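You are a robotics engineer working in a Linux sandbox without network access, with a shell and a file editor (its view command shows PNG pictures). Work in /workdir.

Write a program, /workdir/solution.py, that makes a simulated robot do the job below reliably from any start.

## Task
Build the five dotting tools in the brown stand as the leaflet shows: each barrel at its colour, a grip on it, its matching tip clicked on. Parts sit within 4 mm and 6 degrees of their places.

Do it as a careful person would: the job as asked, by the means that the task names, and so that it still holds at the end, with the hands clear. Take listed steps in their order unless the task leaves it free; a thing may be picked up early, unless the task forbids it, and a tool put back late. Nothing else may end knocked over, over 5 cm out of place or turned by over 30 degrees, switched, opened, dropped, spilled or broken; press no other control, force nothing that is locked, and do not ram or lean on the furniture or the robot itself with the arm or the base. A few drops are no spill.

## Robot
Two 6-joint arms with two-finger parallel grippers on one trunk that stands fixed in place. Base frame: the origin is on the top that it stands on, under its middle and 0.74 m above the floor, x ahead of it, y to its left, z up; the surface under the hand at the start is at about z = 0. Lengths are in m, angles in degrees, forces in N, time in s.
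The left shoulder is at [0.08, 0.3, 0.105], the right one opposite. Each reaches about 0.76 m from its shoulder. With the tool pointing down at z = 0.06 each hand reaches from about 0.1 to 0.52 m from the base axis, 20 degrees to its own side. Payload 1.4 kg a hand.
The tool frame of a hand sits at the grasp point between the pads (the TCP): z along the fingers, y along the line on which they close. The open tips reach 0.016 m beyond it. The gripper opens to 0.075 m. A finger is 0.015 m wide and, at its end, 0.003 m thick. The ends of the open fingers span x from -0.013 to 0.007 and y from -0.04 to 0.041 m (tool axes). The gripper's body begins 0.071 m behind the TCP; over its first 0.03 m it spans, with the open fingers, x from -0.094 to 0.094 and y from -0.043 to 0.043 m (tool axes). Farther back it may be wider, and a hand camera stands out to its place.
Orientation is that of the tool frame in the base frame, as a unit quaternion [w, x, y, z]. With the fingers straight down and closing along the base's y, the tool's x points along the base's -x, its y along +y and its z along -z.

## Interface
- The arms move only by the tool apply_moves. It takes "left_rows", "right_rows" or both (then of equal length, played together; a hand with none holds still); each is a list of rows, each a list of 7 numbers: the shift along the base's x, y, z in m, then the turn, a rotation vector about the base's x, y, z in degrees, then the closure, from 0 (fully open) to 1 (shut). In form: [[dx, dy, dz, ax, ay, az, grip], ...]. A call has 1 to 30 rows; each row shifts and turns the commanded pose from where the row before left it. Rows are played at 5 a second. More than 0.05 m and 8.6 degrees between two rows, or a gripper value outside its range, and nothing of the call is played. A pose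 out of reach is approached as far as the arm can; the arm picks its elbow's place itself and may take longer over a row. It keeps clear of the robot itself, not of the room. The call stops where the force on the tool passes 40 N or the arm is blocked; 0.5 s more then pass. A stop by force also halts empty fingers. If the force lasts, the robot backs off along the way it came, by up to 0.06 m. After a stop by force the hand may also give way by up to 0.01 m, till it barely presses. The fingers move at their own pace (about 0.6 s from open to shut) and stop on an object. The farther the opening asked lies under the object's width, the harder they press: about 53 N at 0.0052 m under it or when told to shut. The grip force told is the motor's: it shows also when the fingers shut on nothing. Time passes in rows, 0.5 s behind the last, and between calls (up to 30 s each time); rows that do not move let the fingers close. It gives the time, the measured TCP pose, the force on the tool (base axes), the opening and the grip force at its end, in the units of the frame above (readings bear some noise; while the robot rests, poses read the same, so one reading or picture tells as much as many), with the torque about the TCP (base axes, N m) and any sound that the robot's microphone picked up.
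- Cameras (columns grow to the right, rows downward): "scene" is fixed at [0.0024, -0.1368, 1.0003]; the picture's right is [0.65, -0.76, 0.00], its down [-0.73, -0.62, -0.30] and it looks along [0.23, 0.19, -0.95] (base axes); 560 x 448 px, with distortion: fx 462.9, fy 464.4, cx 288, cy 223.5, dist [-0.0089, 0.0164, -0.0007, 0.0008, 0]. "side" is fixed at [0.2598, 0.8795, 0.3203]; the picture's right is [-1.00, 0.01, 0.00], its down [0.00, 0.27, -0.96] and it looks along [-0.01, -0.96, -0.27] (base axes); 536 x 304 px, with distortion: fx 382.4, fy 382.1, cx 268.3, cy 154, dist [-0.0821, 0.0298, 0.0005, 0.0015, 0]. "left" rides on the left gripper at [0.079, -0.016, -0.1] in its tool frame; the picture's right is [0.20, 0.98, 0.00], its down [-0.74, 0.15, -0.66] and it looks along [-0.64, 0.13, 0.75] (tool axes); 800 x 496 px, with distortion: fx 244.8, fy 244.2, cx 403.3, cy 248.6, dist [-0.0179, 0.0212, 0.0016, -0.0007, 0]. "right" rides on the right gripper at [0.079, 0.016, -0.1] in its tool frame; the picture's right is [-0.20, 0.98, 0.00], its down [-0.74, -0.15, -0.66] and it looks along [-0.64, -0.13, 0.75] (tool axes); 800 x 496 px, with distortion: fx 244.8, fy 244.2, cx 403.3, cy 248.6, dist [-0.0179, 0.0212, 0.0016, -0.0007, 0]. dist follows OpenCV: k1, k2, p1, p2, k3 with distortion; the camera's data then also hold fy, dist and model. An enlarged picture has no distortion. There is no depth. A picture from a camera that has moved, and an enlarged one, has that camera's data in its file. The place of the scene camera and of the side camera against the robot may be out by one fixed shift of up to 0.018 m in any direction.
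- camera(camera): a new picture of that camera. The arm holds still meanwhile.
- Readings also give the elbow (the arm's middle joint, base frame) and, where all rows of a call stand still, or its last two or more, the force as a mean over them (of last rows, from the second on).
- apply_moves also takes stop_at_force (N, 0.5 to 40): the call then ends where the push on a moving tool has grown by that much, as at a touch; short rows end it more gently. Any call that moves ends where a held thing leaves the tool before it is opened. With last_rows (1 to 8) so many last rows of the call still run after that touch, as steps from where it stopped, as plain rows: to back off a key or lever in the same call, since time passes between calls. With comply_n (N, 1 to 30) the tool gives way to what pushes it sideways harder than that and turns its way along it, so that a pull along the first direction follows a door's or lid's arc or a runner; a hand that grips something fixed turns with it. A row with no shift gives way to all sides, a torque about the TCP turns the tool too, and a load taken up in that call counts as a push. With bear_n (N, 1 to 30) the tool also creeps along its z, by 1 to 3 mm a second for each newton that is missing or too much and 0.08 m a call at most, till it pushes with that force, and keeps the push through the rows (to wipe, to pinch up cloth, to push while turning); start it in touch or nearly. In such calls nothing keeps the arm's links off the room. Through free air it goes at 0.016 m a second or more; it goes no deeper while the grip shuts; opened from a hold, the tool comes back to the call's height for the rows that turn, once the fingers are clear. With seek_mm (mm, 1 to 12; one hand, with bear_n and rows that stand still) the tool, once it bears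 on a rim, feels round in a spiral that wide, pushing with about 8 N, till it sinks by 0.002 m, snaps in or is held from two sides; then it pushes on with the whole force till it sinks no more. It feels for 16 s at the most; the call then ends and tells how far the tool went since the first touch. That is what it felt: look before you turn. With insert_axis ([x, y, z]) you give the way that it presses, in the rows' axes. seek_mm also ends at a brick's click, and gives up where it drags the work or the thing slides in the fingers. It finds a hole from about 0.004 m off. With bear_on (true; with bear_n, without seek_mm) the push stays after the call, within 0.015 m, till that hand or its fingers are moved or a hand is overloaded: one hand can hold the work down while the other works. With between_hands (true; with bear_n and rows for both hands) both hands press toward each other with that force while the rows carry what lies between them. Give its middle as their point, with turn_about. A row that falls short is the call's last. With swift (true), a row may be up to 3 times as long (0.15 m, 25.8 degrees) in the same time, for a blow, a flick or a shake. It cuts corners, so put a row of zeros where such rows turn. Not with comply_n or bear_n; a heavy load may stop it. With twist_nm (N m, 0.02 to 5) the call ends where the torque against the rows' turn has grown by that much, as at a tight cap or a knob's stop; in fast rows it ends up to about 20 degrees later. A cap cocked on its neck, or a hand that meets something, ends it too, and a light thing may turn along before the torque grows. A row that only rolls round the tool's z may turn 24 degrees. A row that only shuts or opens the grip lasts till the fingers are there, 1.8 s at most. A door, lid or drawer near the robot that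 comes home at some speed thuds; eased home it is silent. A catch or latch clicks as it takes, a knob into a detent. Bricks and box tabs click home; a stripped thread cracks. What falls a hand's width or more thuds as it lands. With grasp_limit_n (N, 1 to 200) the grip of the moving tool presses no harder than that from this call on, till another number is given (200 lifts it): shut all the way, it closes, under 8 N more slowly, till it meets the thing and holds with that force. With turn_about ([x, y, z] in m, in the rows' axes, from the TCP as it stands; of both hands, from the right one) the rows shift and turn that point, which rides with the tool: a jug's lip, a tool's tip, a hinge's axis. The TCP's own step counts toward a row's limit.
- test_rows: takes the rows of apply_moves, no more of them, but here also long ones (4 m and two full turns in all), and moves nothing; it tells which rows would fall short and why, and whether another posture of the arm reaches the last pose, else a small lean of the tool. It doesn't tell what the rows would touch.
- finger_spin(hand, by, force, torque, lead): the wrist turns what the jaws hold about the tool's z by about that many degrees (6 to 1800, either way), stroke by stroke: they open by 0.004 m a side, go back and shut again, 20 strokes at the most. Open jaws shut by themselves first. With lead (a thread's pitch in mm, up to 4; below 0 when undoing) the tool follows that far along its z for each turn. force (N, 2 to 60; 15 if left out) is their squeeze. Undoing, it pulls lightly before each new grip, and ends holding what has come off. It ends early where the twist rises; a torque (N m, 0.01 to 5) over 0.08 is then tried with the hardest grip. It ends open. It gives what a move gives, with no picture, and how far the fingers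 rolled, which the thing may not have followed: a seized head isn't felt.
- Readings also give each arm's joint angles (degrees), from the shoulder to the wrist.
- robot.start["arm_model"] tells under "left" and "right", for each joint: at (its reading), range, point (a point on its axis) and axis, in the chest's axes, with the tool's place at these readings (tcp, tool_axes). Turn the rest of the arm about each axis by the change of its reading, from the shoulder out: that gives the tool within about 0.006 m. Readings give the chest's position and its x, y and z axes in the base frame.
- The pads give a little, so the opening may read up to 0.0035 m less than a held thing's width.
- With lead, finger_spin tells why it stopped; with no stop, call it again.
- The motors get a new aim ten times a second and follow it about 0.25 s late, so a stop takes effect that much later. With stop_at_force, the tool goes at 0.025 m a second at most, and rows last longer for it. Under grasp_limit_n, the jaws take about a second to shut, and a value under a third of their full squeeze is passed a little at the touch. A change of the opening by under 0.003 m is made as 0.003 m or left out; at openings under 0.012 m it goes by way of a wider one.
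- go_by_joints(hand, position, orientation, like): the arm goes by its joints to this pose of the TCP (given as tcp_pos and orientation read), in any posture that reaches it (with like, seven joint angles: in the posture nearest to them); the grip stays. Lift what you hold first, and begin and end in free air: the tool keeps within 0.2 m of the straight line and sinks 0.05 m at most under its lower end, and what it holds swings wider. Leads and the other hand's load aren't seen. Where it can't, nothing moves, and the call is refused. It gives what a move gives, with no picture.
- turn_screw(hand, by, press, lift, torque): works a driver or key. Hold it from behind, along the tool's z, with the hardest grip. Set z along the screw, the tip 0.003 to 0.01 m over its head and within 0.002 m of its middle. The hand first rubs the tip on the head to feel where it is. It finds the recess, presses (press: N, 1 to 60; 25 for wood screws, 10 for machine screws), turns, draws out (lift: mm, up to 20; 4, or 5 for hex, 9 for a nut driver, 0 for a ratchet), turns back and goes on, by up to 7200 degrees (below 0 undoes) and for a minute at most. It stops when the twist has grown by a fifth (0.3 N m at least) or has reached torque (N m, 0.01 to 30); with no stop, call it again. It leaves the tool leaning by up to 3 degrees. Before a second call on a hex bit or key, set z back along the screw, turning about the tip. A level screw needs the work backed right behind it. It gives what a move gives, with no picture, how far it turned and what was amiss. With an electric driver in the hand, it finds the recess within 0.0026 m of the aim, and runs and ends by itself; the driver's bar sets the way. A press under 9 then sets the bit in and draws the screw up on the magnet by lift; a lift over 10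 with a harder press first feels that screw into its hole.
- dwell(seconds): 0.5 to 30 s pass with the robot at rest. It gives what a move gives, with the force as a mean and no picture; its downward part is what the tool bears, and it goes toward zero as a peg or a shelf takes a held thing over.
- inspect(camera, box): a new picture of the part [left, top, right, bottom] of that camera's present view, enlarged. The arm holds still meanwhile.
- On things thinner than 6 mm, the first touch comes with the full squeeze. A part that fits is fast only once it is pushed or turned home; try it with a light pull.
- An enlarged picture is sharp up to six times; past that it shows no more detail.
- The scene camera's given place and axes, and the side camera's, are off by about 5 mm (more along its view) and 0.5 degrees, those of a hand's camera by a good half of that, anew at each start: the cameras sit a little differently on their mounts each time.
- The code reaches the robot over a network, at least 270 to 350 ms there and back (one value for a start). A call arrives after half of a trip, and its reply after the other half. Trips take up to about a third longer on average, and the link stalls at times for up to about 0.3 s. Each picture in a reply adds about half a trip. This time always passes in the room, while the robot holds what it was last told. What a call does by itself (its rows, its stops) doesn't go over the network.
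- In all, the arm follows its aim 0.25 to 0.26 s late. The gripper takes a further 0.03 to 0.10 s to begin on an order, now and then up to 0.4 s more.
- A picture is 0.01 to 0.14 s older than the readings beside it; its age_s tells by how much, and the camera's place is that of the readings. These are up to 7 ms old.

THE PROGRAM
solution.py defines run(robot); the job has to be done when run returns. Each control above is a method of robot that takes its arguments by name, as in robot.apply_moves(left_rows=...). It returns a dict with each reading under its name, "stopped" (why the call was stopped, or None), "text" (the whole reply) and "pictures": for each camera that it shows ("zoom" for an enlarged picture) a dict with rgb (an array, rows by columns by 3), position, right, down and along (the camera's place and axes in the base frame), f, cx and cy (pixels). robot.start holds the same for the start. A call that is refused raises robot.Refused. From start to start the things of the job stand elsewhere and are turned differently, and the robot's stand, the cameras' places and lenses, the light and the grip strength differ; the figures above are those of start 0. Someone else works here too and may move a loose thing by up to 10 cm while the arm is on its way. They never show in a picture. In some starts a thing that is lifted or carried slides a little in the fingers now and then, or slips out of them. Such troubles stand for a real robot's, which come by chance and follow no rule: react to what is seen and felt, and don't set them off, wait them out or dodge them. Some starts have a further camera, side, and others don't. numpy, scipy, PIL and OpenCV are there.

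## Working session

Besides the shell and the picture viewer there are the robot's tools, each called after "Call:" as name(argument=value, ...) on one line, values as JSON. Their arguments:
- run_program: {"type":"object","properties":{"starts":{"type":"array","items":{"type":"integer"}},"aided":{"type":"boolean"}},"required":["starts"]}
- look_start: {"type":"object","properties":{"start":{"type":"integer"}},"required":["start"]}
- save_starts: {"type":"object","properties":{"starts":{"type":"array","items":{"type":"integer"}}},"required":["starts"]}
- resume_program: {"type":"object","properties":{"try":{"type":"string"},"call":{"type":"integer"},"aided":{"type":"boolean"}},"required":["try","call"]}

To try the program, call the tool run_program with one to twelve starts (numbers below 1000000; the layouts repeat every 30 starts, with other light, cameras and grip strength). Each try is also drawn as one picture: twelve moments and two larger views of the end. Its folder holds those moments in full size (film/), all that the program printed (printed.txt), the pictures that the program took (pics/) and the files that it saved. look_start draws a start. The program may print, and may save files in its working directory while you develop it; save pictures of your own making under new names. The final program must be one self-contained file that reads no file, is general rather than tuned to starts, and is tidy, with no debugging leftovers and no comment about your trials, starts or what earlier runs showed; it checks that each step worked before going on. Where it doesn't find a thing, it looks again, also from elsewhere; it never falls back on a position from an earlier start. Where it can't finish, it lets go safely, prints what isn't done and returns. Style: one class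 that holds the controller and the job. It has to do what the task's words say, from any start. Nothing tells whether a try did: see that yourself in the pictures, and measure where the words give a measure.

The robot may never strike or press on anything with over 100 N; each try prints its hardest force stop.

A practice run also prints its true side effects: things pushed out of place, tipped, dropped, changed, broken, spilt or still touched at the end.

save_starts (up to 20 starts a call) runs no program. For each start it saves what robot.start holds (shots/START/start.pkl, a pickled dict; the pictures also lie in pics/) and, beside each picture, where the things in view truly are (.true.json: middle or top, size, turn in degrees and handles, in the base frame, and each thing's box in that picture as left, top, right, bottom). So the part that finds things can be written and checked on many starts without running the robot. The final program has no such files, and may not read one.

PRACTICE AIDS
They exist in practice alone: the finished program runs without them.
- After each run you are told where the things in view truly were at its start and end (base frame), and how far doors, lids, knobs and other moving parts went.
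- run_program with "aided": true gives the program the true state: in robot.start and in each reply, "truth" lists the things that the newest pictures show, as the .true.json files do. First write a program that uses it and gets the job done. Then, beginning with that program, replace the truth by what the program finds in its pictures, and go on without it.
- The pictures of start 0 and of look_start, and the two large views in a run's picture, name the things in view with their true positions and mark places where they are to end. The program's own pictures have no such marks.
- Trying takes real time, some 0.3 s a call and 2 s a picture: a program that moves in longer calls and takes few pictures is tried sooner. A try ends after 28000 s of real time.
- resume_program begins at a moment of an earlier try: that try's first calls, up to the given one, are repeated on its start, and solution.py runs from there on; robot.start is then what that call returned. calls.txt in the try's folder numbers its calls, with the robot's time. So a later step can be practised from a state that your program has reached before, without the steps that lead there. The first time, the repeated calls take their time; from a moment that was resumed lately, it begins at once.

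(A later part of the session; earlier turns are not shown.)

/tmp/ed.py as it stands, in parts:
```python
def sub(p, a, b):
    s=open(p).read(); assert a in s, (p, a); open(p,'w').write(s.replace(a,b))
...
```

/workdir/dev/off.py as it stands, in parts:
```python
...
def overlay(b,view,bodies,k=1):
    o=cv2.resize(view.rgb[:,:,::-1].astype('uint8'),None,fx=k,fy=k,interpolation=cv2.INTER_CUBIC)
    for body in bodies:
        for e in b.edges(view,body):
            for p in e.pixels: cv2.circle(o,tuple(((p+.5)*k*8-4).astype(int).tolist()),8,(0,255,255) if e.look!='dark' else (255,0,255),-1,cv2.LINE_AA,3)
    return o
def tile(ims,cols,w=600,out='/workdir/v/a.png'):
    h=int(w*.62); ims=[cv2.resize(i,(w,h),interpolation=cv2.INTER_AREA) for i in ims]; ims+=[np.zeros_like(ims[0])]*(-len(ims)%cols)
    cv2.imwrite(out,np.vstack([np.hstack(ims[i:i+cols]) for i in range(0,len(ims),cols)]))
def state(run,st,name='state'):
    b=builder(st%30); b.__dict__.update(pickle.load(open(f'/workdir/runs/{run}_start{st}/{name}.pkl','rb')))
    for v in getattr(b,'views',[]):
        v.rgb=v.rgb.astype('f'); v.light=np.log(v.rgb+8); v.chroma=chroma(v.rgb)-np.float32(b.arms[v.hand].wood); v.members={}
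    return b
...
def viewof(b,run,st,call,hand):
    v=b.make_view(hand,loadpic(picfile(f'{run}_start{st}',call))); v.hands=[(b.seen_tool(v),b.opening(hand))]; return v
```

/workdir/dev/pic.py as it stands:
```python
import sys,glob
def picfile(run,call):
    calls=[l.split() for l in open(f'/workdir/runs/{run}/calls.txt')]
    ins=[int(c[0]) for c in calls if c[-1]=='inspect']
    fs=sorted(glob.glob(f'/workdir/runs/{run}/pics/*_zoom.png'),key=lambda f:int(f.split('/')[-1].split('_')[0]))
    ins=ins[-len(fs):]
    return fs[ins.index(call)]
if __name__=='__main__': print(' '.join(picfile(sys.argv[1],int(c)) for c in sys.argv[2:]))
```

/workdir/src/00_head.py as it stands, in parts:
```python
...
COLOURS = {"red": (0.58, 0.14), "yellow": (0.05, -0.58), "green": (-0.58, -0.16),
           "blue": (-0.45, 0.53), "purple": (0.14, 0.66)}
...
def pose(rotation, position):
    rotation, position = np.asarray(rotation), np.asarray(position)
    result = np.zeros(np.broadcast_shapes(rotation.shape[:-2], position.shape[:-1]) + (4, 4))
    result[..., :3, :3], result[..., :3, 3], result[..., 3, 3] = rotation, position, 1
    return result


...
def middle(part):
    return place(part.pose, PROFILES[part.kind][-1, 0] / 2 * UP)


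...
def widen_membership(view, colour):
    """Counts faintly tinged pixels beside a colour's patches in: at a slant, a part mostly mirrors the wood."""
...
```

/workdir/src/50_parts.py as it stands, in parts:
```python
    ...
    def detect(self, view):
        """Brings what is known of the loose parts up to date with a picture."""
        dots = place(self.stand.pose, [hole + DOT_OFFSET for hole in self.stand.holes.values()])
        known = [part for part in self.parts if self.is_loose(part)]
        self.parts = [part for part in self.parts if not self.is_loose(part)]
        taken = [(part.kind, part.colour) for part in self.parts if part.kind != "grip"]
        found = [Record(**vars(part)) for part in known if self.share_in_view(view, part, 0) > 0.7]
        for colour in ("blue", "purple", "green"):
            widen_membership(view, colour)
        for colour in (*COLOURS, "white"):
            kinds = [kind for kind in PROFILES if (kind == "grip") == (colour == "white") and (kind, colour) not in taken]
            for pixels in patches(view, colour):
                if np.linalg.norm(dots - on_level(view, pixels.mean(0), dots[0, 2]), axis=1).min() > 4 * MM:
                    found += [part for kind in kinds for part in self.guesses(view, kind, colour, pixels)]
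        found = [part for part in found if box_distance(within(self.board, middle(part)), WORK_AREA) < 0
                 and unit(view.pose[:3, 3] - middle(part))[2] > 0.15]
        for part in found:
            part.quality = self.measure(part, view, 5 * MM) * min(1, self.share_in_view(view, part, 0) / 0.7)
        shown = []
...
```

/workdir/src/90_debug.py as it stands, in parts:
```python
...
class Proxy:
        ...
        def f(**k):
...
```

```bash
cd /workdir && cat src/60_plan.py src/70_handle.py
```

```text
    # ----- Choosing how to hold a part -----

    def built(self, kind, colour):
        """The part of this kind that has been set on the tool of this colour, or None."""
        return next((part for part in self.parts if (part.kind, part.seat) == (kind, colour)), None)

    def tool_parts(self, colour):
        return [part for part in self.parts if part.seat == colour]

    def seat_pose(self, kind, colour):
        """Where a part of this kind is to end in the tool of this colour."""
        height = SEAT_HEIGHTS[kind] - ENTRY_DEPTHS["barrel"]
        return self.stand.pose @ pose(np.eye(3), self.stand.holes[colour] + height * UP)

    def cheapest(self, hand, ways, costs, opening, skip, slack=0):
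        """The cost and the index of the best of the tool's ways (columns), each given from its end backward.

        With slack, a way that was chosen before still passes when it has become a little tighter.
        """
        joints, margins = self.reach(hand, ways)
        joints, margins = joints.reshape(len(ways), -1, 6), margins.reshape(len(ways), -1).min(0)
        bends = (joints[0] - self.arms[hand].at)[:, 4:] ** 2 @ (0.5, 0.1)
        reachable = margins > (3 - 2 * slack) * DEG
        costs = costs + bends + np.where(reachable, np.maximum(1.2 - margins / (12 * DEG), 0) ** 2, np.inf)
        best = np.inf, None
        for batch in np.array_split(np.argsort(costs), 1 + len(costs) // 6):
            if len(batch) and costs[batch[0]] < best[0]:
                clear = self.clearance(hand, joints[:, batch].reshape(-1, 6), opening, skip)
                clear = clear.reshape(len(ways), -1).min(0) / MM
                totals = costs[batch] + np.where(clear > -1.5 * slack, np.maximum(1 - clear / 2, 0) ** 2, np.inf)
                best = min(best, (totals.min(), batch[totals.argmin()]), key=lambda choice: choice[0])
        return best

    def best_take(self, hand, part, grasp, near=None):
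        """The cost of taking a resting part with a grasp, the part's frame, and the grasp spun about its axis."""
        origin, axis = part.pose[:3, 3], part.pose[:3, 2]
        frames = [pose_along(axis, origin)]
        if part.kind == "grip":
            frames.append(pose_along(-axis, origin + PROFILES["grip"][-1, 0] * axis))
        options = [(frame, spun) for frame in frames for spun in SPINS @ grasp
                   if abs((frame @ spun)[2, 1]) < 0.55 and (frame @ spun)[2, 2] < -0.4]
        if not options:
            return np.inf, None
        tools = np.array([frame @ spun for frame, spun in options])
        eyes = (shifted(tools, 20 * MM * UP) @ self.arms[hand].mount)[:, :3, 3]
        marks = place(part.pose, np.outer((0.2, 0.5, 0.8), PROFILES[part.kind][-1, 0] * UP))
        costs = 4 * abs(tools[:, 2, 1]) + 2 * np.mean(self.sight_clearance(eyes, marks, (), [part]) < 3 * MM, axis=1)
        if near is not None:
            costs += 2 * np.linalg.norm(twist_between(near, tools)[:, 3:], axis=1)
        cost, best = self.cheapest(hand, way_down(tools), costs, open_width(part.kind), [part], near is not None)
        return cost, None if best is None else options[best]

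    def best_seating(self, hand, kind, colour, grasp, slack=0):
        """The cost of seating a part that is held with this grasp, and the tool's pose then."""
        tools = self.seat_pose(kind, colour) @ SPINS @ grasp
        cost, best = self.cheapest(hand, way_down(tools), 0, open_width(kind), self.tool_parts(colour), slack)
        return cost, None if best is None else tools[best]

    def plan_take(self, part, colour=None):
        """The best way to take a part straight to its seat on a tool, or with no colour merely to lift it; or None."""
        best = Record(cost=np.inf)
        for own_cost, grasp in grasps(part.kind, for_seating=bool(colour)):
            for hand in self.arms if own_cost < best.cost else ():
                across = SIDE[hand] * (middle(part)[1] - self.stand.pose[1, 3]) < 0
                cost = own_cost + across + self.best_take(hand, part, grasp)[0]
                if colour and cost < best.cost:
                    cost += self.best_seating(hand, part.kind, colour, grasp)[0]
                if cost < best.cost:
                    best = Record(cost=cost, hand=hand, part=part, grasp=grasp, direct=bool(colour))
        return best if best.cost < np.inf else None

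    def plan_laying(self, hand, colour=None):
        """The tool's pose for laying the held part on a clear spot, if it can be, one that it can be seated from."""
        part, grasp = self.arms[hand].held, np.linalg.inv(self.arms[hand].in_hand)
        length = PROFILES[part.kind][-1, 0]
        stances = [(unit(flat - LYING_SLOPES[part.kind] * UP), LYING_HEIGHTS[part.kind][0]) for flat in circle(12)]
        stances.sort(key=lambda stance: -stance[0][0])
        stances += [(UP, length / 2)] if part.kind != "barrel" else []
        x, y = grid(MM * np.array([-70, -30, 10, 50]), MM * np.r_[-330:-150:40, -80:81:80, 170:350:40])
        spots = place(self.board, np.column_stack([x, y, 0 * x + BOARD_TOP - STAND_TOP]))
        handy = self.stand.pose[:3, 3] + 0.19 * SIDE[hand] * LEFT
        fallback = None
        for spot in sorted(spots, key=lambda spot: np.linalg.norm(spot - handy)):
            for axis, height in stances:
                laid = new_part(part.kind, part.colour, axis, spot + height * UP - length / 2 * axis)
                if self.room_distance(part_points(laid) * (1, 1, 0) + 27 * MM * UP, [part]).min() > 17 * MM:
                    take = self.best_take(hand, laid, shifted(grasp, -3 * MM * grasp[:3, 2]))[1]
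                    if take:
                        tool = take[0] @ shifted(take[1], 3 * MM * take[1][:3, 2])
                        fallback = tool if fallback is None else fallback
                        if not colour or self.plan_take(laid, colour):
                            return tool
        return fallback

    def wrist_give(self, hand, tools, force):
        """The twists by which the soft wrist gives way at these poses of the tool to a force on the fingers' ends."""
        tools, points, axes = self.true_forward(hand, self.reach(hand, tools)[0])
        points, axes = points[:, 3:], axes[:, 3:]
        angles = WRIST_COMPLIANCE * np.cross(axes, place(tools, [10 * MM * UP]) - points) @ force
        motions = np.concatenate([np.cross(axes, tools[:, None, :3, 3] - points), axes], -1)
        return np.einsum("nj,njk->nk", angles, motions)

    def plan_press(self, part):
        """The hand and its way, from the end backward, to a hold from above with the wrist in line with the push."""
        upright = pose(np.eye(3), place(part.pose, HOLDS[part.kind].press_height * MM * UP))
        ways = np.array([np.concatenate([upright @ SPINS @ grasp_at(pitch + 20 * DEG * out, -25 * MM * out, 30 * MM * out)
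                                         for pitch in PRESS_PITCHES]) for out in (0, 0.3, 0.65, 1)])
        choices = []
        for hand in self.arms:
            bends = np.linalg.norm(self.wrist_give(hand, ways[0], 10 * UP)[:, 3:], axis=1)
            cost, best = self.cheapest(hand, ways, bends / DEG, open_width(part.kind), self.tool_parts(part.seat))
            choices += [] if best is None else [(cost, hand, ways[:, best])]
        if not choices:
            raise RuntimeError(f"no hand can get at the {part.seat} tool from above")
        return min(choices, key=lambda choice: choice[0])[1:]

    # ----- Taking a part and laying it down -----

    def feels(self, hand, part):
        """Whether the shut fingers are about as far apart as the part is wide."""
        return -4 * MM < self.opening(hand) - HOLDS[part.kind].width * MM < 3.5 * MM

    def held_spread(self, hand, slide):
        """How far a held part may be from where it is thought to be: it cannot move toward a finger."""
        tool = self.tool_pose(hand)
        lever = carry(self.arms[hand].held.pose[:3, 3] - place(tool, 10 * MM * UP))
        return lever @ spread((slide, 0.5 * MM, slide), DEG * np.array([0.7, 5, 0.7]), tool[:3, :3]) @ lever.T

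    def close_on(self, hand, part):
        """Shuts the fingers on a part, which that brings to their middle."""
        self.set_opening(hand, 0)
        if not self.feels(hand, part):
            self.lose(part)
            raise RuntimeError(f"the fingers did not get hold of the {part.colour} {part.kind}")
        in_hand = np.linalg.inv(self.tool_pose(hand)) @ part.pose
        height = within(in_hand, 10 * MM * UP)[2]
        axis = unit(in_hand[:3, 2] * (1, 0, 1))
        self.arms[hand].in_hand = pose_along(axis, place(in_hand, height * UP) * (1, 0, 1) - height * axis)
        self.arms[hand].held, part.pose = part, self.tool_pose(hand) @ self.arms[hand].in_hand

    def let_go(self, hand, away=None):
        """Opens the fingers a little and takes them to a pose, or straight up."""
        part, self.arms[hand].held = self.arms[hand].held, None
        self.set_opening(hand, open_width(part.kind))
        self.glide(hand, shifted(self.tool_pose(hand), HOVER * UP) if away is None else away)

    def take(self, plan):
        """Picks a part up, looking at it and its neighbours on the way down and at it in the fingers.

        Returns False, with the hand still empty, if the part turns out not to lie as the plan has it.
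        """
        hand, part, arm = plan.hand, plan.part, self.arms[plan.hand]
        self.set_opening(hand, open_width(part.kind))
        hover = shifted(np.matmul(*self.best_take(hand, part, plan.grasp)[1]), HOVER * UP)
        self.travel(hand, self.reach(hand, hover)[0][0])
        self.last_seen = middle(part)
        self.detect(self.photograph(hand, part_points(part), 30 * MM))
        if not among(part, self.parts):
            self.scan(self.last_seen)
            return False
        take = self.best_take(hand, part, plan.grasp, hover)[1]
        if not take or np.linalg.norm(middle(part) - self.last_seen) > 20 * MM:
            return False
        part.pose, grasp = take
        change = twist_between(hover, shifted(part.pose @ grasp, HOVER * UP))
        if np.linalg.norm(change * (1, 1, 0, 0.03, 0.03, 0.03)) > 7 * MM:
            self.glide(hand, shifted(part.pose @ grasp, HOVER * UP))
        self.glide(hand, shifted(part.pose @ grasp, 20 * MM * UP), stop_at_force=15)
        view = self.photograph(hand, part_points(part), 10 * MM)
        if self.share_in_view(view, part, 0) > 0.3 and self.measure(part, view, 6 * MM) < 0.45:
            self.lose(part)
            raise RuntimeError(f"the {part.colour} {part.kind} is not where it was")
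        part.pose = pose_along(part.pose[:3, 2], part.pose[:3, 3])
        for _ in range(2):
            self.glide(hand, part.pose @ grasp, step=8 * MM, stop_at_force=12)
            if np.linalg.norm((self.tool_pose(hand) - part.pose @ grasp)[:3, 3]) < 1.2 * MM:
                break
        self.close_on(hand, part)
        self.rise(hand, HOVER)
        view = self.photograph(hand, part_points(part), 10 * MM)
        view.spread = FIXED
        self.fit([view], [part], [self.held_spread(hand, 2 * MM)], 6 * MM)
        arm.in_hand = np.linalg.inv(self.tool_pose(hand)) @ part.pose
        return True

    def lay_down(self, hand, colour=None):
        """Lays the held part on the board, if it can be, so that it can be taken to its seat on a tool."""
        part, tool = self.arms[hand].held, self.plan_laying(hand, colour)
        if tool is None:
            raise RuntimeError(f"there is no room to lay the {part.colour} {part.kind} down")
        self.travel(hand, self.reach(hand, shifted(tool, HOVER * UP))[0][0])
        self.glide(hand, shifted(tool, 12 * MM * UP))
        self.glide(hand, tool, step=4 * MM, stop_at_force=10)
        self.let_go(hand)
        part.quality = 0

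    # ----- Looking at a seat -----

    def move_stand(self, new):
        """Follows the stand, which slides on the board, with all that it bears."""
        moved = twist_between(self.stand.pose, new) * (1, 1, 0, 0, 0, 1)
        change = twisted(self.stand.pose, moved) @ np.linalg.inv(self.stand.pose)
        for thing in (self.stand, *(part for part in self.parts if part.seat)):
            thing.pose = change @ thing.pose

    def find_stand_again(self):
        stand, view = self.find_stand()
        self.move_stand(stand.pose)
        view.spread = FIXED
        stand.pose = self.stand.pose
        if self.fit([view], [stand], [spread(MM * np.array([4, 4, 1]), DEG * np.array([0.3, 0.3, 2]))], 6 * MM) > 0.5:
            self.move_stand(stand.pose)

    def watch(self, hand, kind, colour, other_tools):
        """Takes a hand to where its camera sees a seat, crosswise to the other's view and clear of its poses."""
        other = OTHER[hand]
        entry = place(self.seat_pose(kind, colour), ENTRY_DEPTHS[kind] * UP)
        points = entry + np.outer(MM * np.array([0.5, 60, 115] if kind == "barrel" else [-45, -4, 3, 22]), UP)
        across = unit(((other_tools[0] @ self.arms[other].mount)[:3, 3] - entry) * (1, 1, 0))
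        centres, radii = self.spheres(other, self.reach(other, other_tools)[0], open_width(kind))

        def cost(tools, eyes):
            tried = sum(3 * np.exp((eyes @ sight - 1) / 0.04) for sight in self.poor_sights)
            return 4 * (unit(eyes * (1, 1, 0)) @ across) ** 2 + 4 * (eyes[:, 2] - 0.25) ** 2 + tried

        self.set_opening(hand, FULL_OPENING)
        goal = self.viewpoint(hand, points, cost, (0.12, 0.2), [(other_tools[0], self.opening(other))],
                              (centres.reshape(-1, 3), np.tile(radii, len(other_tools))),
                              [*self.tool_parts(colour), self.arms[other].held])
        if goal is None:
            raise RuntimeError(f"the {hand} camera finds no place to watch the {colour} tool from")
        self.travel(hand, goal, make_way=False)

    def go_to_seat(self, hand, kind, colour, way):
        """Brings a hand to the beginning of its way to a seat, given from the end backward, and the other to watch."""
        self.make_way(hand, self.reach(hand, way)[0])
        self.travel(hand, self.reach(hand, way[-1])[0][0])
        self.watch(OTHER[hand], kind, colour, way)

    def compare(self, hand, part, colour, doubt, reach):
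        """Measures a part and what takes it with both cameras. Returns the seat, or None if they were not made out.

        The hand's own camera is taken as right, so that its moves can go by the result.
        """
        seat = self.seat_pose(part.kind, colour)
        entry = place(seat, ENTRY_DEPTHS[part.kind] * UP)
        if part.kind == "barrel":
            taker, taker_doubt = self.stand, spread((reach / 2, reach / 2, MM), DEG * np.array([0.3, 0.3, 1]))
            points = entry + np.array([DOT_OFFSET, -DOT_OFFSET / 2])
        else:
            taker = self.built("barrel", colour)
            taker.pose = self.seat_pose("barrel", colour)
            lever = carry(taker.pose[:3, 3] - entry)
            taker_doubt = lever @ spread((reach / 2, reach / 2, MM), 0.7 * DEG) @ lever.T
            points = entry - np.outer((0, 45 * MM), UP)
        views = [self.photograph(name, np.vstack([points, part_points(part)]), 6 * MM + reach) for name in (hand, OTHER[hand])]
        views[0].spread, views[1].spread = FIXED, views[1].spread + spread(1 * MM, 0.2 * DEG)
        taker_before, part_before = taker.pose, part.pose
        support = self.fit(views, [part, taker], [doubt, taker_doubt], reach)
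        change, taker.pose = taker.pose @ np.linalg.inv(taker_before), taker_before
        self.report(change @ seat, part, support)
        if support[0, 0] < 0.2 or support[1].min() < 0.35 or support.max(0).min() < 0.6:
            part.pose = part_before
            self.poor_sights.append(unit(views[1].pose[:3, 3] - entry))
            return None
        moved = change @ self.stand.pose if taker is self.stand else shifted(self.stand.pose, place(change, entry) - entry)
        measured = part.pose
        self.move_stand(moved)
        part.pose = measured
        return change @ seat

    def report(self, seat, part, support):
        pass

    def look_at_held(self, hand, colour, reaches):
        """Measures the held part against its seat, looking farther afield if need be. Returns the seat."""
        arm = self.arms[hand]
        for reach in reaches:
            seat = self.compare(hand, arm.held, colour, self.held_spread(hand, reach / 2), reach)
            if seat is not None:
                arm.in_hand = np.linalg.inv(self.tool_pose(hand)) @ arm.held.pose
                return seat
        self.seat_missing = True
        raise RuntimeError(f"the {arm.held.kind} and its seat on the {colour} tool were not made out")

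    def look_at_seated(self, hand, part):
        """Measures a part that has been let go on its seat. Returns the seat, or None if the part is not on it."""
        for reach in (6 * MM, 14 * MM):
            seat = self.compare(hand, part, part.seat, spread(reach / 2, 6 * DEG if part.kind == "tip" else DEG), reach)
            if seat is not None:
                off = within(seat, part.pose[:3, 3])
                part.height = off[2]
                return seat if np.hypot(*off[:2]) < 3 * MM and off[2] < ENTRY_DEPTHS[part.kind] + MM else None
        return None

    # ----- Seating a part -----

    def aim(self, hand, seat, height):
        """The tool's pose that puts the held part upright on the seat's axis, so high above the seat."""
        part = self.arms[hand].held
        righted = turn(np.cross(part.pose[:3, 2], seat[:3, 2])) @ part.pose[:3, :3]
        return pose(righted, place(seat, height * UP)) @ np.linalg.inv(self.arms[hand].in_hand)

    def line_up(self, hand, colour, seat):
        """Brings the held part to just above what takes it. Returns its height over the seat."""
        part = self.arms[hand].held
        wanted = ENTRY_DEPTHS[part.kind] + 2 * MM
        for leeway in np.linspace(1, 2, 8):
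            self.glide(hand, self.aim(hand, seat, wanted))
            seat = self.look_at_held(hand, colour, (3 * MM, 8 * MM))
            off, tilt = within(seat, part.pose[:3, 3]), np.linalg.norm(np.cross(part.pose[:3, 2], seat[:3, 2]))
            if max(np.hypot(*off[:2]) / ENTRY_TOLERANCES[part.kind], abs(off[2] - wanted) / (2 * MM), tilt / DEG) < leeway:
                return off[2]
        raise RuntimeError(f"the {part.kind} could not be lined up with the {colour} tool")

    def feel_in(self, hand, colour):
        """Rubs the held part, which bears lightly on its rim, in circles till it is in. Returns its height, or None."""
        part = self.arms[hand].held
        inside = ENTRY_DEPTHS[part.kind] - (1.2 if part.kind == "tip" else 3) * MM
        for radius in (0, 1.5 * MM, 3 * MM):
            if radius:
                loop = np.vstack([0 * UP, radius * circle(8), radius * AHEAD, 0 * UP])
                self.play(hand, np.pad(np.diff(loop, axis=0), ((0, 0), (0, 3))))
            off = within(self.look_at_held(hand, colour, (4 * MM, 8 * MM)), part.pose[:3, 3])
            if np.hypot(*off[:2]) < 2.5 * MM and off[2] < inside:
                return off[2]
        return None

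    def enter(self, hand, colour):
        """Gets the held part started in or on what takes it. Returns its height over the seat.

        A tip needs a push for that, and then sticks: in doubt it is let go, as lifting it would draw the barrel out.
        """
        part = self.arms[hand].held
        for _ in range(3):
            height = self.line_up(hand, colour, self.look_at_held(hand, colour, (6 * MM, 14 * MM)))
            depth = height - ENTRY_DEPTHS[part.kind] + 5 * MM
            self.rise(hand, -depth, step=3 * MM)
            if part.kind == "tip":
                part.seat, give = colour, self.wrist_give(hand, self.tool_pose(hand), TIP_START_FORCE * UP)[0]
                self.move_by(hand, -give, step=8 * MM)
                try:
                    height = self.feel_in(hand, colour)
                finally:
                    self.move_by(hand, give, step=8 * MM)
            else:
                height = self.feel_in(hand, colour)
            if height is not None:
                part.seat = colour
                return height
            part.seat = None
            self.rise(hand, depth + 5 * MM)
        raise RuntimeError(f"the {part.kind} does not go onto the {colour} tool")

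    def seat_part(self, hand, colour):
        """Carries the held part to its seat, slides it as far as it goes lightly, and lets go."""
        part = self.arms[hand].held
        seated = self.best_seating(hand, part.kind, colour, np.linalg.inv(self.arms[hand].in_hand), slack=1)[1]
        if seated is None:
            return self.lay_down(hand, colour)
        entry = ENTRY_DEPTHS[part.kind]
        over = [shifted(seated, (entry + more) * UP) for more in (2 * MM, 18 * MM)]
        self.go_to_seat(hand, part.kind, colour, np.array([over[0], *way_down(seated), over[1]]))
        height = self.enter(hand, colour)
        for _ in range(0 if part.kind == "tip" else 5):
            depth = min(height, 14 * MM)
            went = -self.rise(hand, -depth, step=5 * MM, stop_at_force=10)
            height -= went
            if height < 2 * MM or went < depth / 2:
                break
        self.let_go(hand)
        self.check(hand, part)

    def check(self, hand, part):
        """Makes sure that a part is on its seat; if it is not made out, the other hand looks from elsewhere."""
        if self.look_at_seated(hand, part) is None:
            self.watch(OTHER[hand], part.kind, part.seat, self.tool_pose(hand)[None])
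            if self.look_at_seated(hand, part) is None:
                self.lose(part)
                raise RuntimeError(f"the {part.kind} is not on the {part.seat} tool")

    def press(self, hand, seat):
        """Pushes the held part down in steps that keep it upright, till it clicks or the force is full; eases off."""
        part = self.arms[hand].held
        height = within(seat, part.pose[:3, 3])[2]
        self.glide(hand, self.aim(hand, seat, height), step=3 * MM)
        strain = np.r_[height * UP, 0, 0, 0]
        for _ in range(25):
            twist = self.twist_to(hand, self.aim(hand, seat, within(seat, part.pose[:3, 3])[2] - 3.5 * MM))
            stopped = self.move_by(hand, twist, step=3 * MM)
            strain += twist
            if stopped or part.clicked or self.readings[hand + "_wrist_force"][2] > HOLDS[part.kind].force:
                break
        if not stopped:
            self.move_by(hand, -strain, step=8 * MM)

    def press_home(self, part):
        """Takes a part that is not yet home on its seat from above, and presses it down."""
        hand, way = self.plan_press(part)
        expected = place(part.pose, HOLDS[part.kind].press_height * MM * UP)
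        self.set_opening(hand, open_width(part.kind))
        self.go_to_seat(hand, part.kind, part.seat, way)
        self.check(hand, part)
        if self.is_done(part.kind, part.seat):
            return
        way = shifted(way, place(part.pose, HOLDS[part.kind].press_height * MM * UP) - expected)
        self.glide(hand, way[1])
        self.glide(hand, way[0], step=5 * MM)
        self.close_on(hand, part)
        self.press(hand, self.look_at_held(hand, part.seat, (4 * MM, 8 * MM)))
        self.let_go(hand, way[-1])
        self.check(hand, part)
```

```bash
cd /workdir && cat src/80_job.py src/90_debug.py dev/d7.py dev/off.py
```

```text
    # ----- The job -----

    def survey(self):
        for spot in place(self.board, np.pad(SEARCH_SPOTS[:LAID_OUT_SPOTS], ((0, 0), (0, 1)))):
            self.scan(spot)

    def is_done(self, kind, colour):
        part = self.built(kind, colour)
        return bool(part) and part.height < SEAT_TOLERANCE and (part.clicked or kind != "tip")

    def advance(self, kind, colour):
        """Does the next step toward having the part of this kind on the tool of this colour."""
        holder = next((hand for hand, arm in self.arms.items() if arm.held), None)
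        if holder:
            return self.seat_part(holder, colour)
        if self.built(kind, colour):
            return self.press_home(self.built(kind, colour))
        parts = self.search(kind, colour, self.last_seen)
        if not parts:
            raise RuntimeError(f"no {kind} for the {colour} tool was found")
        plans = [self.plan_take(part, colour) for part in parts]
        plans = plans if any(plans) else [self.plan_take(part) for part in parts]
        if not any(plans):
            raise RuntimeError(f"no hand can get at a {kind} for the {colour} tool")
        plan = min(filter(None, plans), key=lambda plan: plan.cost)
        if self.take(plan) and not plan.direct:
            self.lay_down(plan.hand, colour)

    def free_hands(self, colour):
        """Opens fingers that hold nothing or hold a part on its seat, and lifts the hands clear."""
        for hand, arm in self.arms.items():
            part = arm.held
            if part and (part.seat or not self.feels(hand, part)):
                arm.held, seat = None, self.seat_pose(part.kind, colour)
                if np.hypot(*within(seat, part.pose[:3, 3])[:2]) < 4 * MM:
                    part.seat, part.pose, part.height = colour, seat, np.inf
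                else:
                    self.lose(part)
            if not arm.held and arm.closure == 1:
                self.set_opening(hand, open_width("grip"))
            if self.clearance(hand, self.joints(hand), self.opening(hand), floor=TRAVEL_FLOOR)[0] < 0:
                self.rise(hand, HOVER)

    def recover(self, colour, start_over):
        """Frees the hands after a setback and looks for what went missing. To start over, lays the part down."""
        self.free_hands(colour)
        if self.seat_missing:
            self.seat_missing = False
            self.find_stand_again()
        if self.part_missing:
            self.part_missing = False
            self.scan(self.last_seen)
        for hand, arm in self.arms.items():
            if arm.held and start_over:
                self.lay_down(hand, colour)

    def build_in(self, kind, colour):
        """Works at one part of one tool till it is home or too much has gone wrong; the hands end empty."""
        self.poor_sights, self.caution, setbacks, troubled = [], 0, 0, False
        for step in range(MOST_STEPS + MOST_SETBACKS):
            giving_up = step >= MOST_STEPS or setbacks >= MOST_SETBACKS
            try:
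                if troubled or giving_up:
                    self.recover(colour, start_over=giving_up or setbacks % 2 == 0)
                troubled = False
                if giving_up or self.is_done(kind, colour):
                    return
                self.advance(kind, colour)
            except (RuntimeError, self.robot.Refused) as setback:
                self.complain(setback)
                setbacks, troubled = setbacks + 1, True
        raise RuntimeError(f"the hands could not be freed of the {kind} for the {colour} tool")

    def complain(self, setback):
        print(f"Setback: {setback}.")

    def shows(self, view, part):
        known = part.pose
        support = self.fit([view], [part], [spread(2 * MM, DEG)], 6 * MM)[0, 0]
        part.pose = known
        return support > 0.5

    def look_over_tools(self):
        """Looks at the row of tools from the front, and doubts each part that neither hand's picture bears out."""
        unseen = [part for part in self.parts if part.seat]
        for hand in self.arms:
            if not unseen:
                break
            points = np.vstack([place(part.pose, np.outer((0, PROFILES[part.kind][-1, 0]), UP)) for part in unseen])
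            self.set_opening(hand, FULL_OPENING)
            goal = self.viewpoint(hand, points, lambda tools, eyes: 6 * np.abs(eyes[:, 1]) + 2 * eyes[:, 2] ** 2,
                                  (0.15, 0.24), skip=[self.stand, *unseen])
            if goal is not None:
                self.travel(hand, goal)
                view = self.photograph(hand, points, 20 * MM)
                view.spread = FIXED
                unseen = [part for part in unseen if not self.shows(view, part)]
        for part in unseen:
            self.doubted(part)
            if not self.built("tip", part.seat) or part.kind == "tip":
                part.height = np.inf

    def doubted(self, part):
        pass

    def steps_left(self):
        """(kind, colour) of what is not done, in the leaflet's order."""
        from_right = list(self.stand.holes if self.stand else COLOURS)
        return [(kind, colour) for kind in PROFILES for colour in (from_right if kind == "barrel" else from_right[::-1])
                if not self.is_done(kind, colour)]

    def build(self):
        try:
            self.calibrate()
            self.survey()
            for _ in range(PASSES):
                for kind, colour in self.steps_left():
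                    if next((step for step in self.steps_left() if step[1] == colour), None) == (kind, colour):
                        self.build_in(kind, colour)
                self.look_over_tools()
                if not self.steps_left():
                    break
        except (RuntimeError, self.robot.Refused) as trouble:
            print(f"Stopping: {trouble}.")
        self.withdraw()
        for kind, colour in self.steps_left():
            print(f"Not done: the {colour} tool's {kind} is not in its place.")

    def withdraw(self):
        """Takes both hands, empty, away from the work."""
        for hand, arm in self.arms.items():
            try:
                if arm.held:
                    self.rise(hand, -part_points(arm.held)[:, 2].min(), step=5 * MM, stop_at_force=6)
                    self.let_go(hand)
                self.rest(hand)
            except (RuntimeError, self.robot.Refused) as trouble:
                print(f"The {hand} hand stays where it is: {trouble}.")


import json, pickle, time, traceback
np.set_printoptions(precision=2, suppress=True, linewidth=200)
LOG = open('notes.txt', 'w', buffering=1)
def note(*a): print(*a, file=LOG)
def tw(t): return f'{(t[:3]*1000).round(2)} {(t[3:]/DEG).round(2)}'
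class Proxy:
    def __init__(s, r): s.r = r; s.start = r.start; s.Refused = r.Refused; s.n = 0; s.truth = {}
    def dr(s, h, r):
        q = np.roll(r[h + '_orientation'], -1); R = Rotation.from_quat(q); last = s.__dict__.get('R' + h, R); s.__dict__['R' + h] = R
        return np.degrees((R * last.inv()).as_rotvec()).round(1)
    def __getattr__(s, name):
        def f(**k):
            r = getattr(s.r, name)(**k); s.n += 1
            if r.get('truth'): s.truth = r['truth']
            if name != 'inspect' and name != 'camera':
                h = 'left' if 'left_rows' in k else 'right'; rows = np.array(k.get(h + '_rows', [[0] * 7]))
                extra = {a: b for a, b in r.items() if a not in s.start and a not in ('stopped', 'text', 'pictures') and 'mean force' not in a and 'joints allow' not in a and b}
                note(f"  #{s.n} t={r.get('t')} {h[0]} n={len(rows)} d={(rows[:,:3].sum(0)*1000).round(1)} w={rows[:,3:6].sum(0).round(1)} g={rows[-1,6]:.2f}", {a: b for a, b in k.items() if 'rows' not in a} or '',
                     'p', (np.array(r[h + '_tcp_pos']) * 1000).round(1), 'dr', s.dr(h, r), 'F', r[h + '_wrist_force'], 'o', r[h + '_opening'], r[h + '_grip_force'], (r['stopped'] or '')[:90], extra or '', ' '.join('NOTE ' + l for l in r['text'].split('\n') if l and ':' not in l))
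            return r
        return f
class Debug(DottingToolBuilder):
    count = 0
    quiet = False
    def make_view(self, hand, picture):
        v = super().make_view(hand, picture); v.n = getattr(self.robot, 'n', 0); return v
    def fit(self, views, bodies, spreads, reach):
        before = [t.pose.copy() for t in [*views, *bodies]]; t0 = time.process_time()
        s = super().fit(views, bodies, spreads, reach)
        if self.quiet: return s
        self.count += 1
        note(f'    fit{self.count} pics', [v.n for v in views], [b.kind for b in bodies], 'support', s.round(2).tolist(), ' | '.join(tw(twist_between(a, t.pose)) for a, t, sp in zip(before, [*views, *bodies], [v.spread for v in views] + spreads) if sp.max() > 1e-11), f'{time.process_time()-t0:.1f}s')
        ims = []
        for v in views:
            o = np.ascontiguousarray(v.rgb[:, :, ::-1].astype('uint8'))
            for body in bodies:
                for e in self.edges(v, body):
                    for p in e.pixels: cv2.circle(o, tuple((p * 8).astype(int).tolist()), 8, (0, 255, 255) if e.look != 'dark' else (255, 0, 255), -1, cv2.LINE_AA, 3)
            ims.append(cv2.resize(o, (800, 496)))
        cv2.imwrite(f'fit{self.count:03d}.jpg', np.hstack(ims[:3]), [cv2.IMWRITE_JPEG_QUALITY, 85])
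        return s
    def detect(self, view):
        self.quiet = True; super().detect(view); self.quiet = False
        note('  detect pic', view.n, ' '.join(f'{p.colour[:2]}{p.kind[0]}:{p.quality:.2f}' for p in self.parts if self.is_loose(p)))
    def report(self, seat, part, support):
        note('  >> off', within(seat, part.pose[:3, 3]) * 1000, 'tilt', (part.pose[:3, 2] @ seat[:3, :3])[:2] / DEG, 'seat', seat[:3, 3] * 1000, seat[:2, 2] / DEG, 'sup', support.round(2).tolist(), 'sd', np.sqrt(np.diag(part.doubt))[:3] * 1000)
    def take(self, plan):
        note('TAKE', plan.hand, plan.part.colour, plan.part.kind, middle(plan.part) * 1000, plan.part.pose[:3, 2], 'cost', round(plan.cost, 2), 'grasp pitch', round(np.degrees(np.arccos(-plan.grasp[2, 2]))), 'direct' if plan.direct else 'STAGED')
        if not super().take(plan): note('  REPLAN'); return False
        g = np.linalg.inv(self.arms[plan.hand].in_hand); e = place(g, FINGER_END * UP); z = g[:3, 2]; t = -(e[:2] @ z[:2]) / (z[:2] @ z[:2] + 1e-9); e2 = place(plan.grasp, FINGER_END * UP); z2 = plan.grasp[:3, 2]; t2 = -(e2[:2] @ z2[:2]) / (z2[:2] @ z2[:2] + 1e-9)
        note(f'  in hand: pitch {np.degrees(np.arccos(-z[2])):.1f} depth {-t*1000:.1f} ({-t2*1000:.1f}) height {(e+t*z)[2]*1000:.1f} ({(e2+t2*z2)[2]*1000:.1f})'); return True
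    def advance(self, kind, colour):
        note('ADVANCE', kind, colour, 'call', self.robot.n); self.dump(f'st{self.robot.n}'); super().advance(kind, colour)
    def complain(self, setback):
        note('SETBACK', self.robot.n, setback)
    def doubted(self, part):
        note('DOUBTED', part.kind, part.seat)
    def dump(self, name):
        d = {k: v for k, v in self.__dict__.items() if k != 'robot'}
        d['readings'] = {k: v for k, v in self.readings.items() if k != 'pictures'}; d['n'] = self.robot.n
        pickle.dump(d, open(name + '.pkl', 'wb'))
def resumed(robot, blob):
    import base64
    b = Debug.__new__(Debug); b.part_missing = b.seat_missing = False; b.poor_sights = []; b.caution = 0; b.__dict__.update(pickle.loads(base64.b64decode(blob))); b.robot = Proxy(robot); b.robot.n = b.n
    for p in b.parts: p.__dict__.setdefault('clicked', getattr(p, 'pressed', False))
    return b
def verdict(b):
    """Logs the truth (aided runs only)."""
    things = {}
    for cam in ('scene', 'left', 'right'):
        t = b.robot.camera(camera=cam).get('truth') or []
        t = t['things'] if isinstance(t, dict) else t
        for x in t: things[(x['name'], tuple(x['centre']))] = x
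    for x in sorted(things.values(), key=lambda x: (-round(x['centre'][1] / 0.02), x['centre'][2])):
        note('TRUE', x['name'], x['centre'], 'tilt', x.get('tilt'), 'z', x.get('foot_top_z'))
exec(open('/workdir/dev/off.py').read())
runs=[a.split(':') for a in sys.argv[1:]]
for run,st in runs:
    st=int(st); notes=open(f'/workdir/runs/{run}_start{st}/notes.txt').read().split('\n')
    first=min(int(f.split('/st')[-1][:-4]) for f in glob.glob(f'/workdir/runs/{run}_start{st}/st*.pkl'))
    b=state(run,st,f'st{first}'); b.parts=[]; hand=None; T=trueparts(st); t0=time.process_time()
    for l in notes:
        w=l.split()
        if w and w[0].startswith('#'): hand={'l':'left','r':'right'}[w[2]]
        if w and w[0]=='ADVANCE': break
        if w and w[0]=='detect':
            b.readings[hand+'_opening']=.075; b.detect(viewof(b,run,st,int(w[2]),hand))
    out=[]
    for p in b.parts:
        t=min(T,key=lambda t:np.linalg.norm(middle(t)-middle(p))); d=np.linalg.norm(middle(t)-middle(p))*1000
        a=np.degrees(np.arccos(np.clip(abs(t.pose[:3,2]@p.pose[:3,2]) if p.kind=='grip' else t.pose[:3,2]@p.pose[:3,2],-1,1)))
        out.append(f'{p.colour[:2]}{p.kind[0]}:{p.quality:.2f}'+(f'(!d{d:.0f} a{a:.0f})' if d>7 or a>12 or t.colour!=p.colour else ''))
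    print(run,st,len(b.parts),' '.join(out),f'{time.process_time()-t0:.0f}s')
import glob,pickle,json,sys,time
exec(''.join(open(f).read() for f in sorted(glob.glob('/workdir/src/[0-8]*.py'))))
np.set_printoptions(precision=2,suppress=True,linewidth=200)
def loadpic(f):
    d=json.load(open(f[:-4]+'.json')); d['rgb']=cv2.imread(f)[:,:,::-1].copy(); return d
def builder(start):
    return DottingToolBuilder(Record(start=pickle.load(open(f'/workdir/shots/{start}/start.pkl','rb'))))
def zooms(d,b):
    log=[json.loads(l) for l in open(d+'/log.jsonl')]; zs=[l for l in log if l['call']=='inspect']
    for f,l in zip(sorted(glob.glob(d+'/pics/*_zoom.png')),zs):
        b.readings.update(l['r']); yield l['args']['camera'],loadpic(f)
def overlay(b,view,bodies,k=1):
    o=cv2.resize(view.rgb[:,:,::-1].astype('uint8'),None,fx=k,fy=k,interpolation=cv2.INTER_CUBIC)
    for body in bodies:
        for e in b.edges(view,body):
            for p in e.pixels: cv2.circle(o,tuple(((p+.5)*k*8-4).astype(int).tolist()),8,(0,255,255) if e.look!='dark' else (255,0,255),-1,cv2.LINE_AA,3)
    return o
def tile(ims,cols,w=600,out='/workdir/v/a.png'):
    h=int(w*.62); ims=[cv2.resize(i,(w,h),interpolation=cv2.INTER_AREA) for i in ims]; ims+=[np.zeros_like(ims[0])]*(-len(ims)%cols)
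    cv2.imwrite(out,np.vstack([np.hstack(ims[i:i+cols]) for i in range(0,len(ims),cols)]))
def state(run,st,name='state'):
    b=builder(st%30); b.__dict__.update(pickle.load(open(f'/workdir/runs/{run}_start{st}/{name}.pkl','rb')))
    for v in getattr(b,'views',[]):
        v.rgb=v.rgb.astype('f'); v.light=np.log(v.rgb+8); v.chroma=chroma(v.rgb)-np.float32(b.arms[v.hand].wood); v.members={}
    return b
def truth(st):
    T={}
    for f in glob.glob(f'/workdir/shots/{st}/pics/*.true.json'):
        for t in json.load(open(f))['things']: T[(t['name'],tuple(t['centre']))]=t
    return list(T.values())
def truepart(t):
    n=t['name']; kind=[k for k in PROFILES if k in n][0]; col=n.split()[0]
    ti=t['tilt']*DEG; y=(t['yaw']-(90 if kind=='barrel' else 0))*DEG
    ax=np.array([np.sin(ti)*np.cos(y),np.sin(ti)*np.sin(y),np.cos(ti)])
    return Record(kind=kind,colour=col,sightings=[],seat=None,pose=pose_along(ax,t['centre']-ax*t['size'][2]/2))
def trueparts(st): return [truepart(t) for t in truth(st) if any(k in t['name'] for k in PROFILES)]
sys.path.insert(0,'/workdir/dev')
from pic import picfile
def viewof(b,run,st,call,hand):
    v=b.make_view(hand,loadpic(picfile(f'{run}_start{st}',call))); v.hands=[(b.seen_tool(v),b.opening(hand))]; return v
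```

```bash
cd /workdir && cat /tmp/ed.py && python3 - <<'E'
exec(open('/tmp/ed.py').read())
sub(P,'''        for colour in ("blue", "purple", "green"):
            widen_membership(view, colour)
        for colour in (*COLOURS, "white"):
''','''        for colour in ("white", *COLOURS):
            if colour in ("blue", "purple", "green"):
                widen_membership(view, colour)
''')
E
ls runs; timeout 550 python3 dev/d7.py 017:0 019:3 019:4 019:5
```

```text
def sub(p, a, b):
    s=open(p).read(); assert a in s, (p, a); open(p,'w').write(s.replace(a,b))
def cut(p, a, b, new):
    s=open(p).read(); i=s.index(a); j=s.index(b,i) if b else len(s); open(p,'w').write(s[:i]+new+s[j:])
H,A,V,M,C,P,L,D,J,G=('/workdir/src/'+n+'.py' for n in '00_head 10_arm 20_vision 30_motion 40_calibrate 50_parts 60_plan 70_handle 80_job 90_debug'.split())
003_start0
004_start0
005_start0
006_start0
006_start3
007_start0
008_start0
009_start0
009_start12
009_start19
009_start20
009_start5
009_start6
010_start12
010_start19
010_start20
010_start5
011_start0
011_start19
011_start20
011_start5
011_start6
012_start0
013_start0
014_start0
015_start0
016_start0
017_start0
017_start1
017_start2
018_start0
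019_start3
019_start4
019_start5
020_start5
017 0 14 whg:0.92(!d8 a90) grt:1.00(!d11 a2) whg:0.87 whg:0.87(!d7 a1) whg:0.94 blt:1.00(!d15 a81) yet:0.99(!d11 a6) put:1.00 ret:1.00(!d7 a1) grb:0.91 yeb:0.90(!d9 a3) blb:0.90 pub:0.87 reb:0.86 7s
019 3 15 put:0.99(!d13 a127) grt:0.95 whg:0.94 whg:0.95 ret:1.00(!d10 a41) blt:0.78 whg:0.96 whg:0.89 yet:1.00 whg:0.90 grb:0.91 yeb:0.90(!d9 a2) blb:0.90 reb:0.87 pub:0.87 7s
019 4 15 whg:0.98 grt:0.98 put:0.82 whg:0.90 whg:0.89 whg:0.83 whg:0.93 ret:0.93 yet:0.88 blt:0.80 yeb:0.91 grb:0.90 pub:0.89 reb:0.88 blb:0.88 8s
019 5 14 whg:0.94 whg:0.99 whg:0.99 blt:0.76 whg:0.89 yet:0.90(!d7 a32) put:0.99 ret:0.88(!d7 a40) grt:0.97 yeb:0.96 blb:0.92 grb:0.90 pub:0.89 reb:0.87 7s
```

```bash
cd /workdir && grep -n "detect" runs/017_start0/notes.txt | head -8 && cat > dev/d9.py <<'E'
exec(open('/workdir/dev/off.py').read())
run,st=sys.argv[1].split(':'); st=int(st); notes=open(f'/workdir/runs/{run}_start{st}/notes.txt').read().split('\n')
first=min(int(f.split('/st')[-1][:-4]) for f in glob.glob(f'/workdir/runs/{run}_start{st}/st*.pkl'))
b=state(run,st,f'st{first}'); 
for p in b.parts: print(p.colour,p.kind,middle(p)*1000,p.pose[:3,2],round(p.quality,2))
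b.parts=[]; hand=None; ims=[]
for l in notes:
    w=l.split()
    if w and w[0].startswith('#'): hand={'l':'left','r':'right'}[w[2]]
    if w and w[0]=='ADVANCE': break
    if w and w[0]=='detect':
        b.readings[hand+'_opening']=.075; v=viewof(b,run,st,int(w[2]),hand); b.detect(v)
        print(w[2],[(p.colour[:2]+p.kind[0],(middle(p)*1000).round().tolist(),round(p.quality,2)) for p in b.parts if p.kind!='barrel'])
        ims.append(overlay(b,v,b.parts))
tile(ims,2,800)
E
python3 dev/d9.py 017:0
```

```text
18:  detect pic 35 grb:0.91 blb:0.91 yeb:0.90 pub:0.87 reb:0.86
20:  detect pic 37 blt:1.00 put:0.99 yet:0.98 ret:0.95 grb:0.91 blb:0.91 yeb:0.90 pub:0.87 reb:0.86
22:  detect pic 39 whg:0.96 whg:0.94 whg:0.88 whg:0.76 blt:1.00 put:1.00 yet:1.00 ret:0.97 grb:0.91 blb:0.91 yeb:0.90 pub:0.87 reb:0.86
24:  detect pic 41 whg:0.87 whg:0.97 whg:0.88 whg:0.94 blt:1.00 put:1.00 yet:0.99 ret:0.91 grb:0.91 blb:0.91 yeb:0.90 pub:0.87 reb:0.86
26:  detect pic 43 grt:1.00 whg:0.88 whg:0.87 whg:0.97 whg:0.93 whg:0.94 blt:1.00 put:1.00 yet:0.99 ret:1.00 grb:0.91 blb:0.91 yeb:0.90 pub:0.87 reb:0.86
28:  detect pic 45 grt:1.00 whg:0.89 whg:0.87 whg:0.97 whg:0.82 whg:0.94 blt:1.00 put:1.00 yet:0.99 ret:1.00 grb:0.91 blb:0.91 yeb:0.90 pub:0.87 reb:0.86
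33:  detect pic 48 grt:1.00 whg:0.89 whg:0.87 whg:0.97 whg:0.82 whg:0.94 blt:1.00 put:1.00 yet:0.99 ret:1.00 grb:0.86 blb:0.89 yeb:0.90 pub:0.87 reb:0.86
67:  detect pic 78 grt:1.00 whg:0.89 whg:0.87 whg:0.97 whg:0.82 whg:0.94 blt:1.00 put:1.00 yet:0.99 ret:1.00 grb:0.86 blb:0.89 yeb:0.85 reb:0.86
green tip [ 227.33 -336.36   15.27] [ 0.24  0.94 -0.24] 1.0
white grip [ 363.   -355.16    6.51] [-0.23  0.97 -0.  ] 0.89
white grip [ 342.38 -163.98   23.62] [0. 0. 1.] 0.87
white grip [ 362.19 -214.19   23.62] [0. 0. 1.] 0.97
white grip [ 341.07 -246.03   23.6 ] [0. 0. 1.] 0.82
white grip [ 369.64 -132.15   23.61] [0. 0. 1.] 0.94
blue tip [ 176.58 -145.54    6.32] [ 0.42  0.88 -0.21] 1.0
purple tip [ 226.76 -181.06   15.32] [ 0.08 -0.97 -0.21] 1.0
yellow tip [ 212.58 -126.49   15.32] [ 0.55 -0.8  -0.21] 0.99
red tip [ 228.65 -258.28   15.29] [-0.26 -0.94 -0.23] 1.0
green barrel [314.38 238.95  21.02] [ 1.  0. -0.] 0.91
blue barrel [314.81 365.09  21.5 ] [ 1.   -0.   -0.02] 0.91
yellow barrel [315.09 408.05  15.83] [ 1.   -0.03  0.03] 0.9
purple barrel [314.55 280.89  21.48] [ 1.   -0.   -0.01] 0.87
red barrel [314.68 322.84  21.66] [ 1.   -0.   -0.01] 0.86
35 []
37 [('blt', [180.0, -148.0, 6.0], np.float64(1.0)), ('yet', [217.0, -127.0, 15.0], np.float64(1.0)), ('put', [231.0, -181.0, 15.0], np.float64(0.99)), ('ret', [234.0, -261.0, 15.0], np.float64(0.95))]
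39 [('whg', [344.0, -163.0, 24.0], np.float64(0.96)), ('whg', [364.0, -213.0, 24.0], np.float64(0.94)), ('whg', [345.0, -246.0, 24.0], np.float64(0.88)), ('whg', [372.0, -131.0, 24.0], np.float64(0.76)), ('blt', [175.0, -145.0, 6.0], np.float64(1.0)), ('yet', [211.0, -125.0, 6.0], np.float64(1.0)), ('put', [228.0, -180.0, 15.0], np.float64(1.0)), ('ret', [232.0, -259.0, 15.0], np.float64(0.99))]
41 [('grt', [229.0, -339.0, 15.0], np.float64(0.65)), ('whg', [342.0, -164.0, 24.0], np.float64(0.87)), ('whg', [362.0, -214.0, 24.0], np.float64(0.98)), ('whg', [345.0, -246.0, 24.0], np.float64(0.88)), ('whg', [370.0, -132.0, 24.0], np.float64(0.94)), ('blt', [177.0, -146.0, 6.0], np.float64(1.0)), ('yet', [212.0, -126.0, 6.0], np.float64(0.99)), ('put', [227.0, -181.0, 15.0], np.float64(1.0)), ('ret', [231.0, -260.0, 15.0], np.float64(0.91))]
43 [('whg', [366.0, -358.0, 7.0], np.float64(0.88)), ('grt', [226.0, -339.0, 6.0], np.float64(1.0)), ('whg', [342.0, -164.0, 24.0], np.float64(0.87)), ('whg', [344.0, -248.0, 24.0], np.float64(0.95)), ('whg', [370.0, -132.0, 24.0], np.float64(0.94)), ('blt', [177.0, -146.0, 6.0], np.float64(1.0)), ('yet', [212.0, -126.0, 6.0], np.float64(0.99)), ('put', [227.0, -181.0, 15.0], np.float64(1.0)), ('ret', [231.0, -260.0, 15.0], np.float64(1.0))]
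45 [('whg', [363.0, -355.0, 7.0], np.float64(0.92)), ('grt', [227.0, -337.0, 6.0], np.float64(1.0)), ('whg', [342.0, -164.0, 24.0], np.float64(0.87)), ('whg', [341.0, -246.0, 24.0], np.float64(0.87)), ('whg', [370.0, -132.0, 24.0], np.float64(0.94)), ('blt', [177.0, -146.0, 6.0], np.float64(1.0)), ('yet', [212.0, -126.0, 6.0], np.float64(0.99)), ('put', [227.0, -181.0, 15.0], np.float64(1.0)), ('ret', [229.0, -258.0, 15.0], np.float64(1.0))]
```

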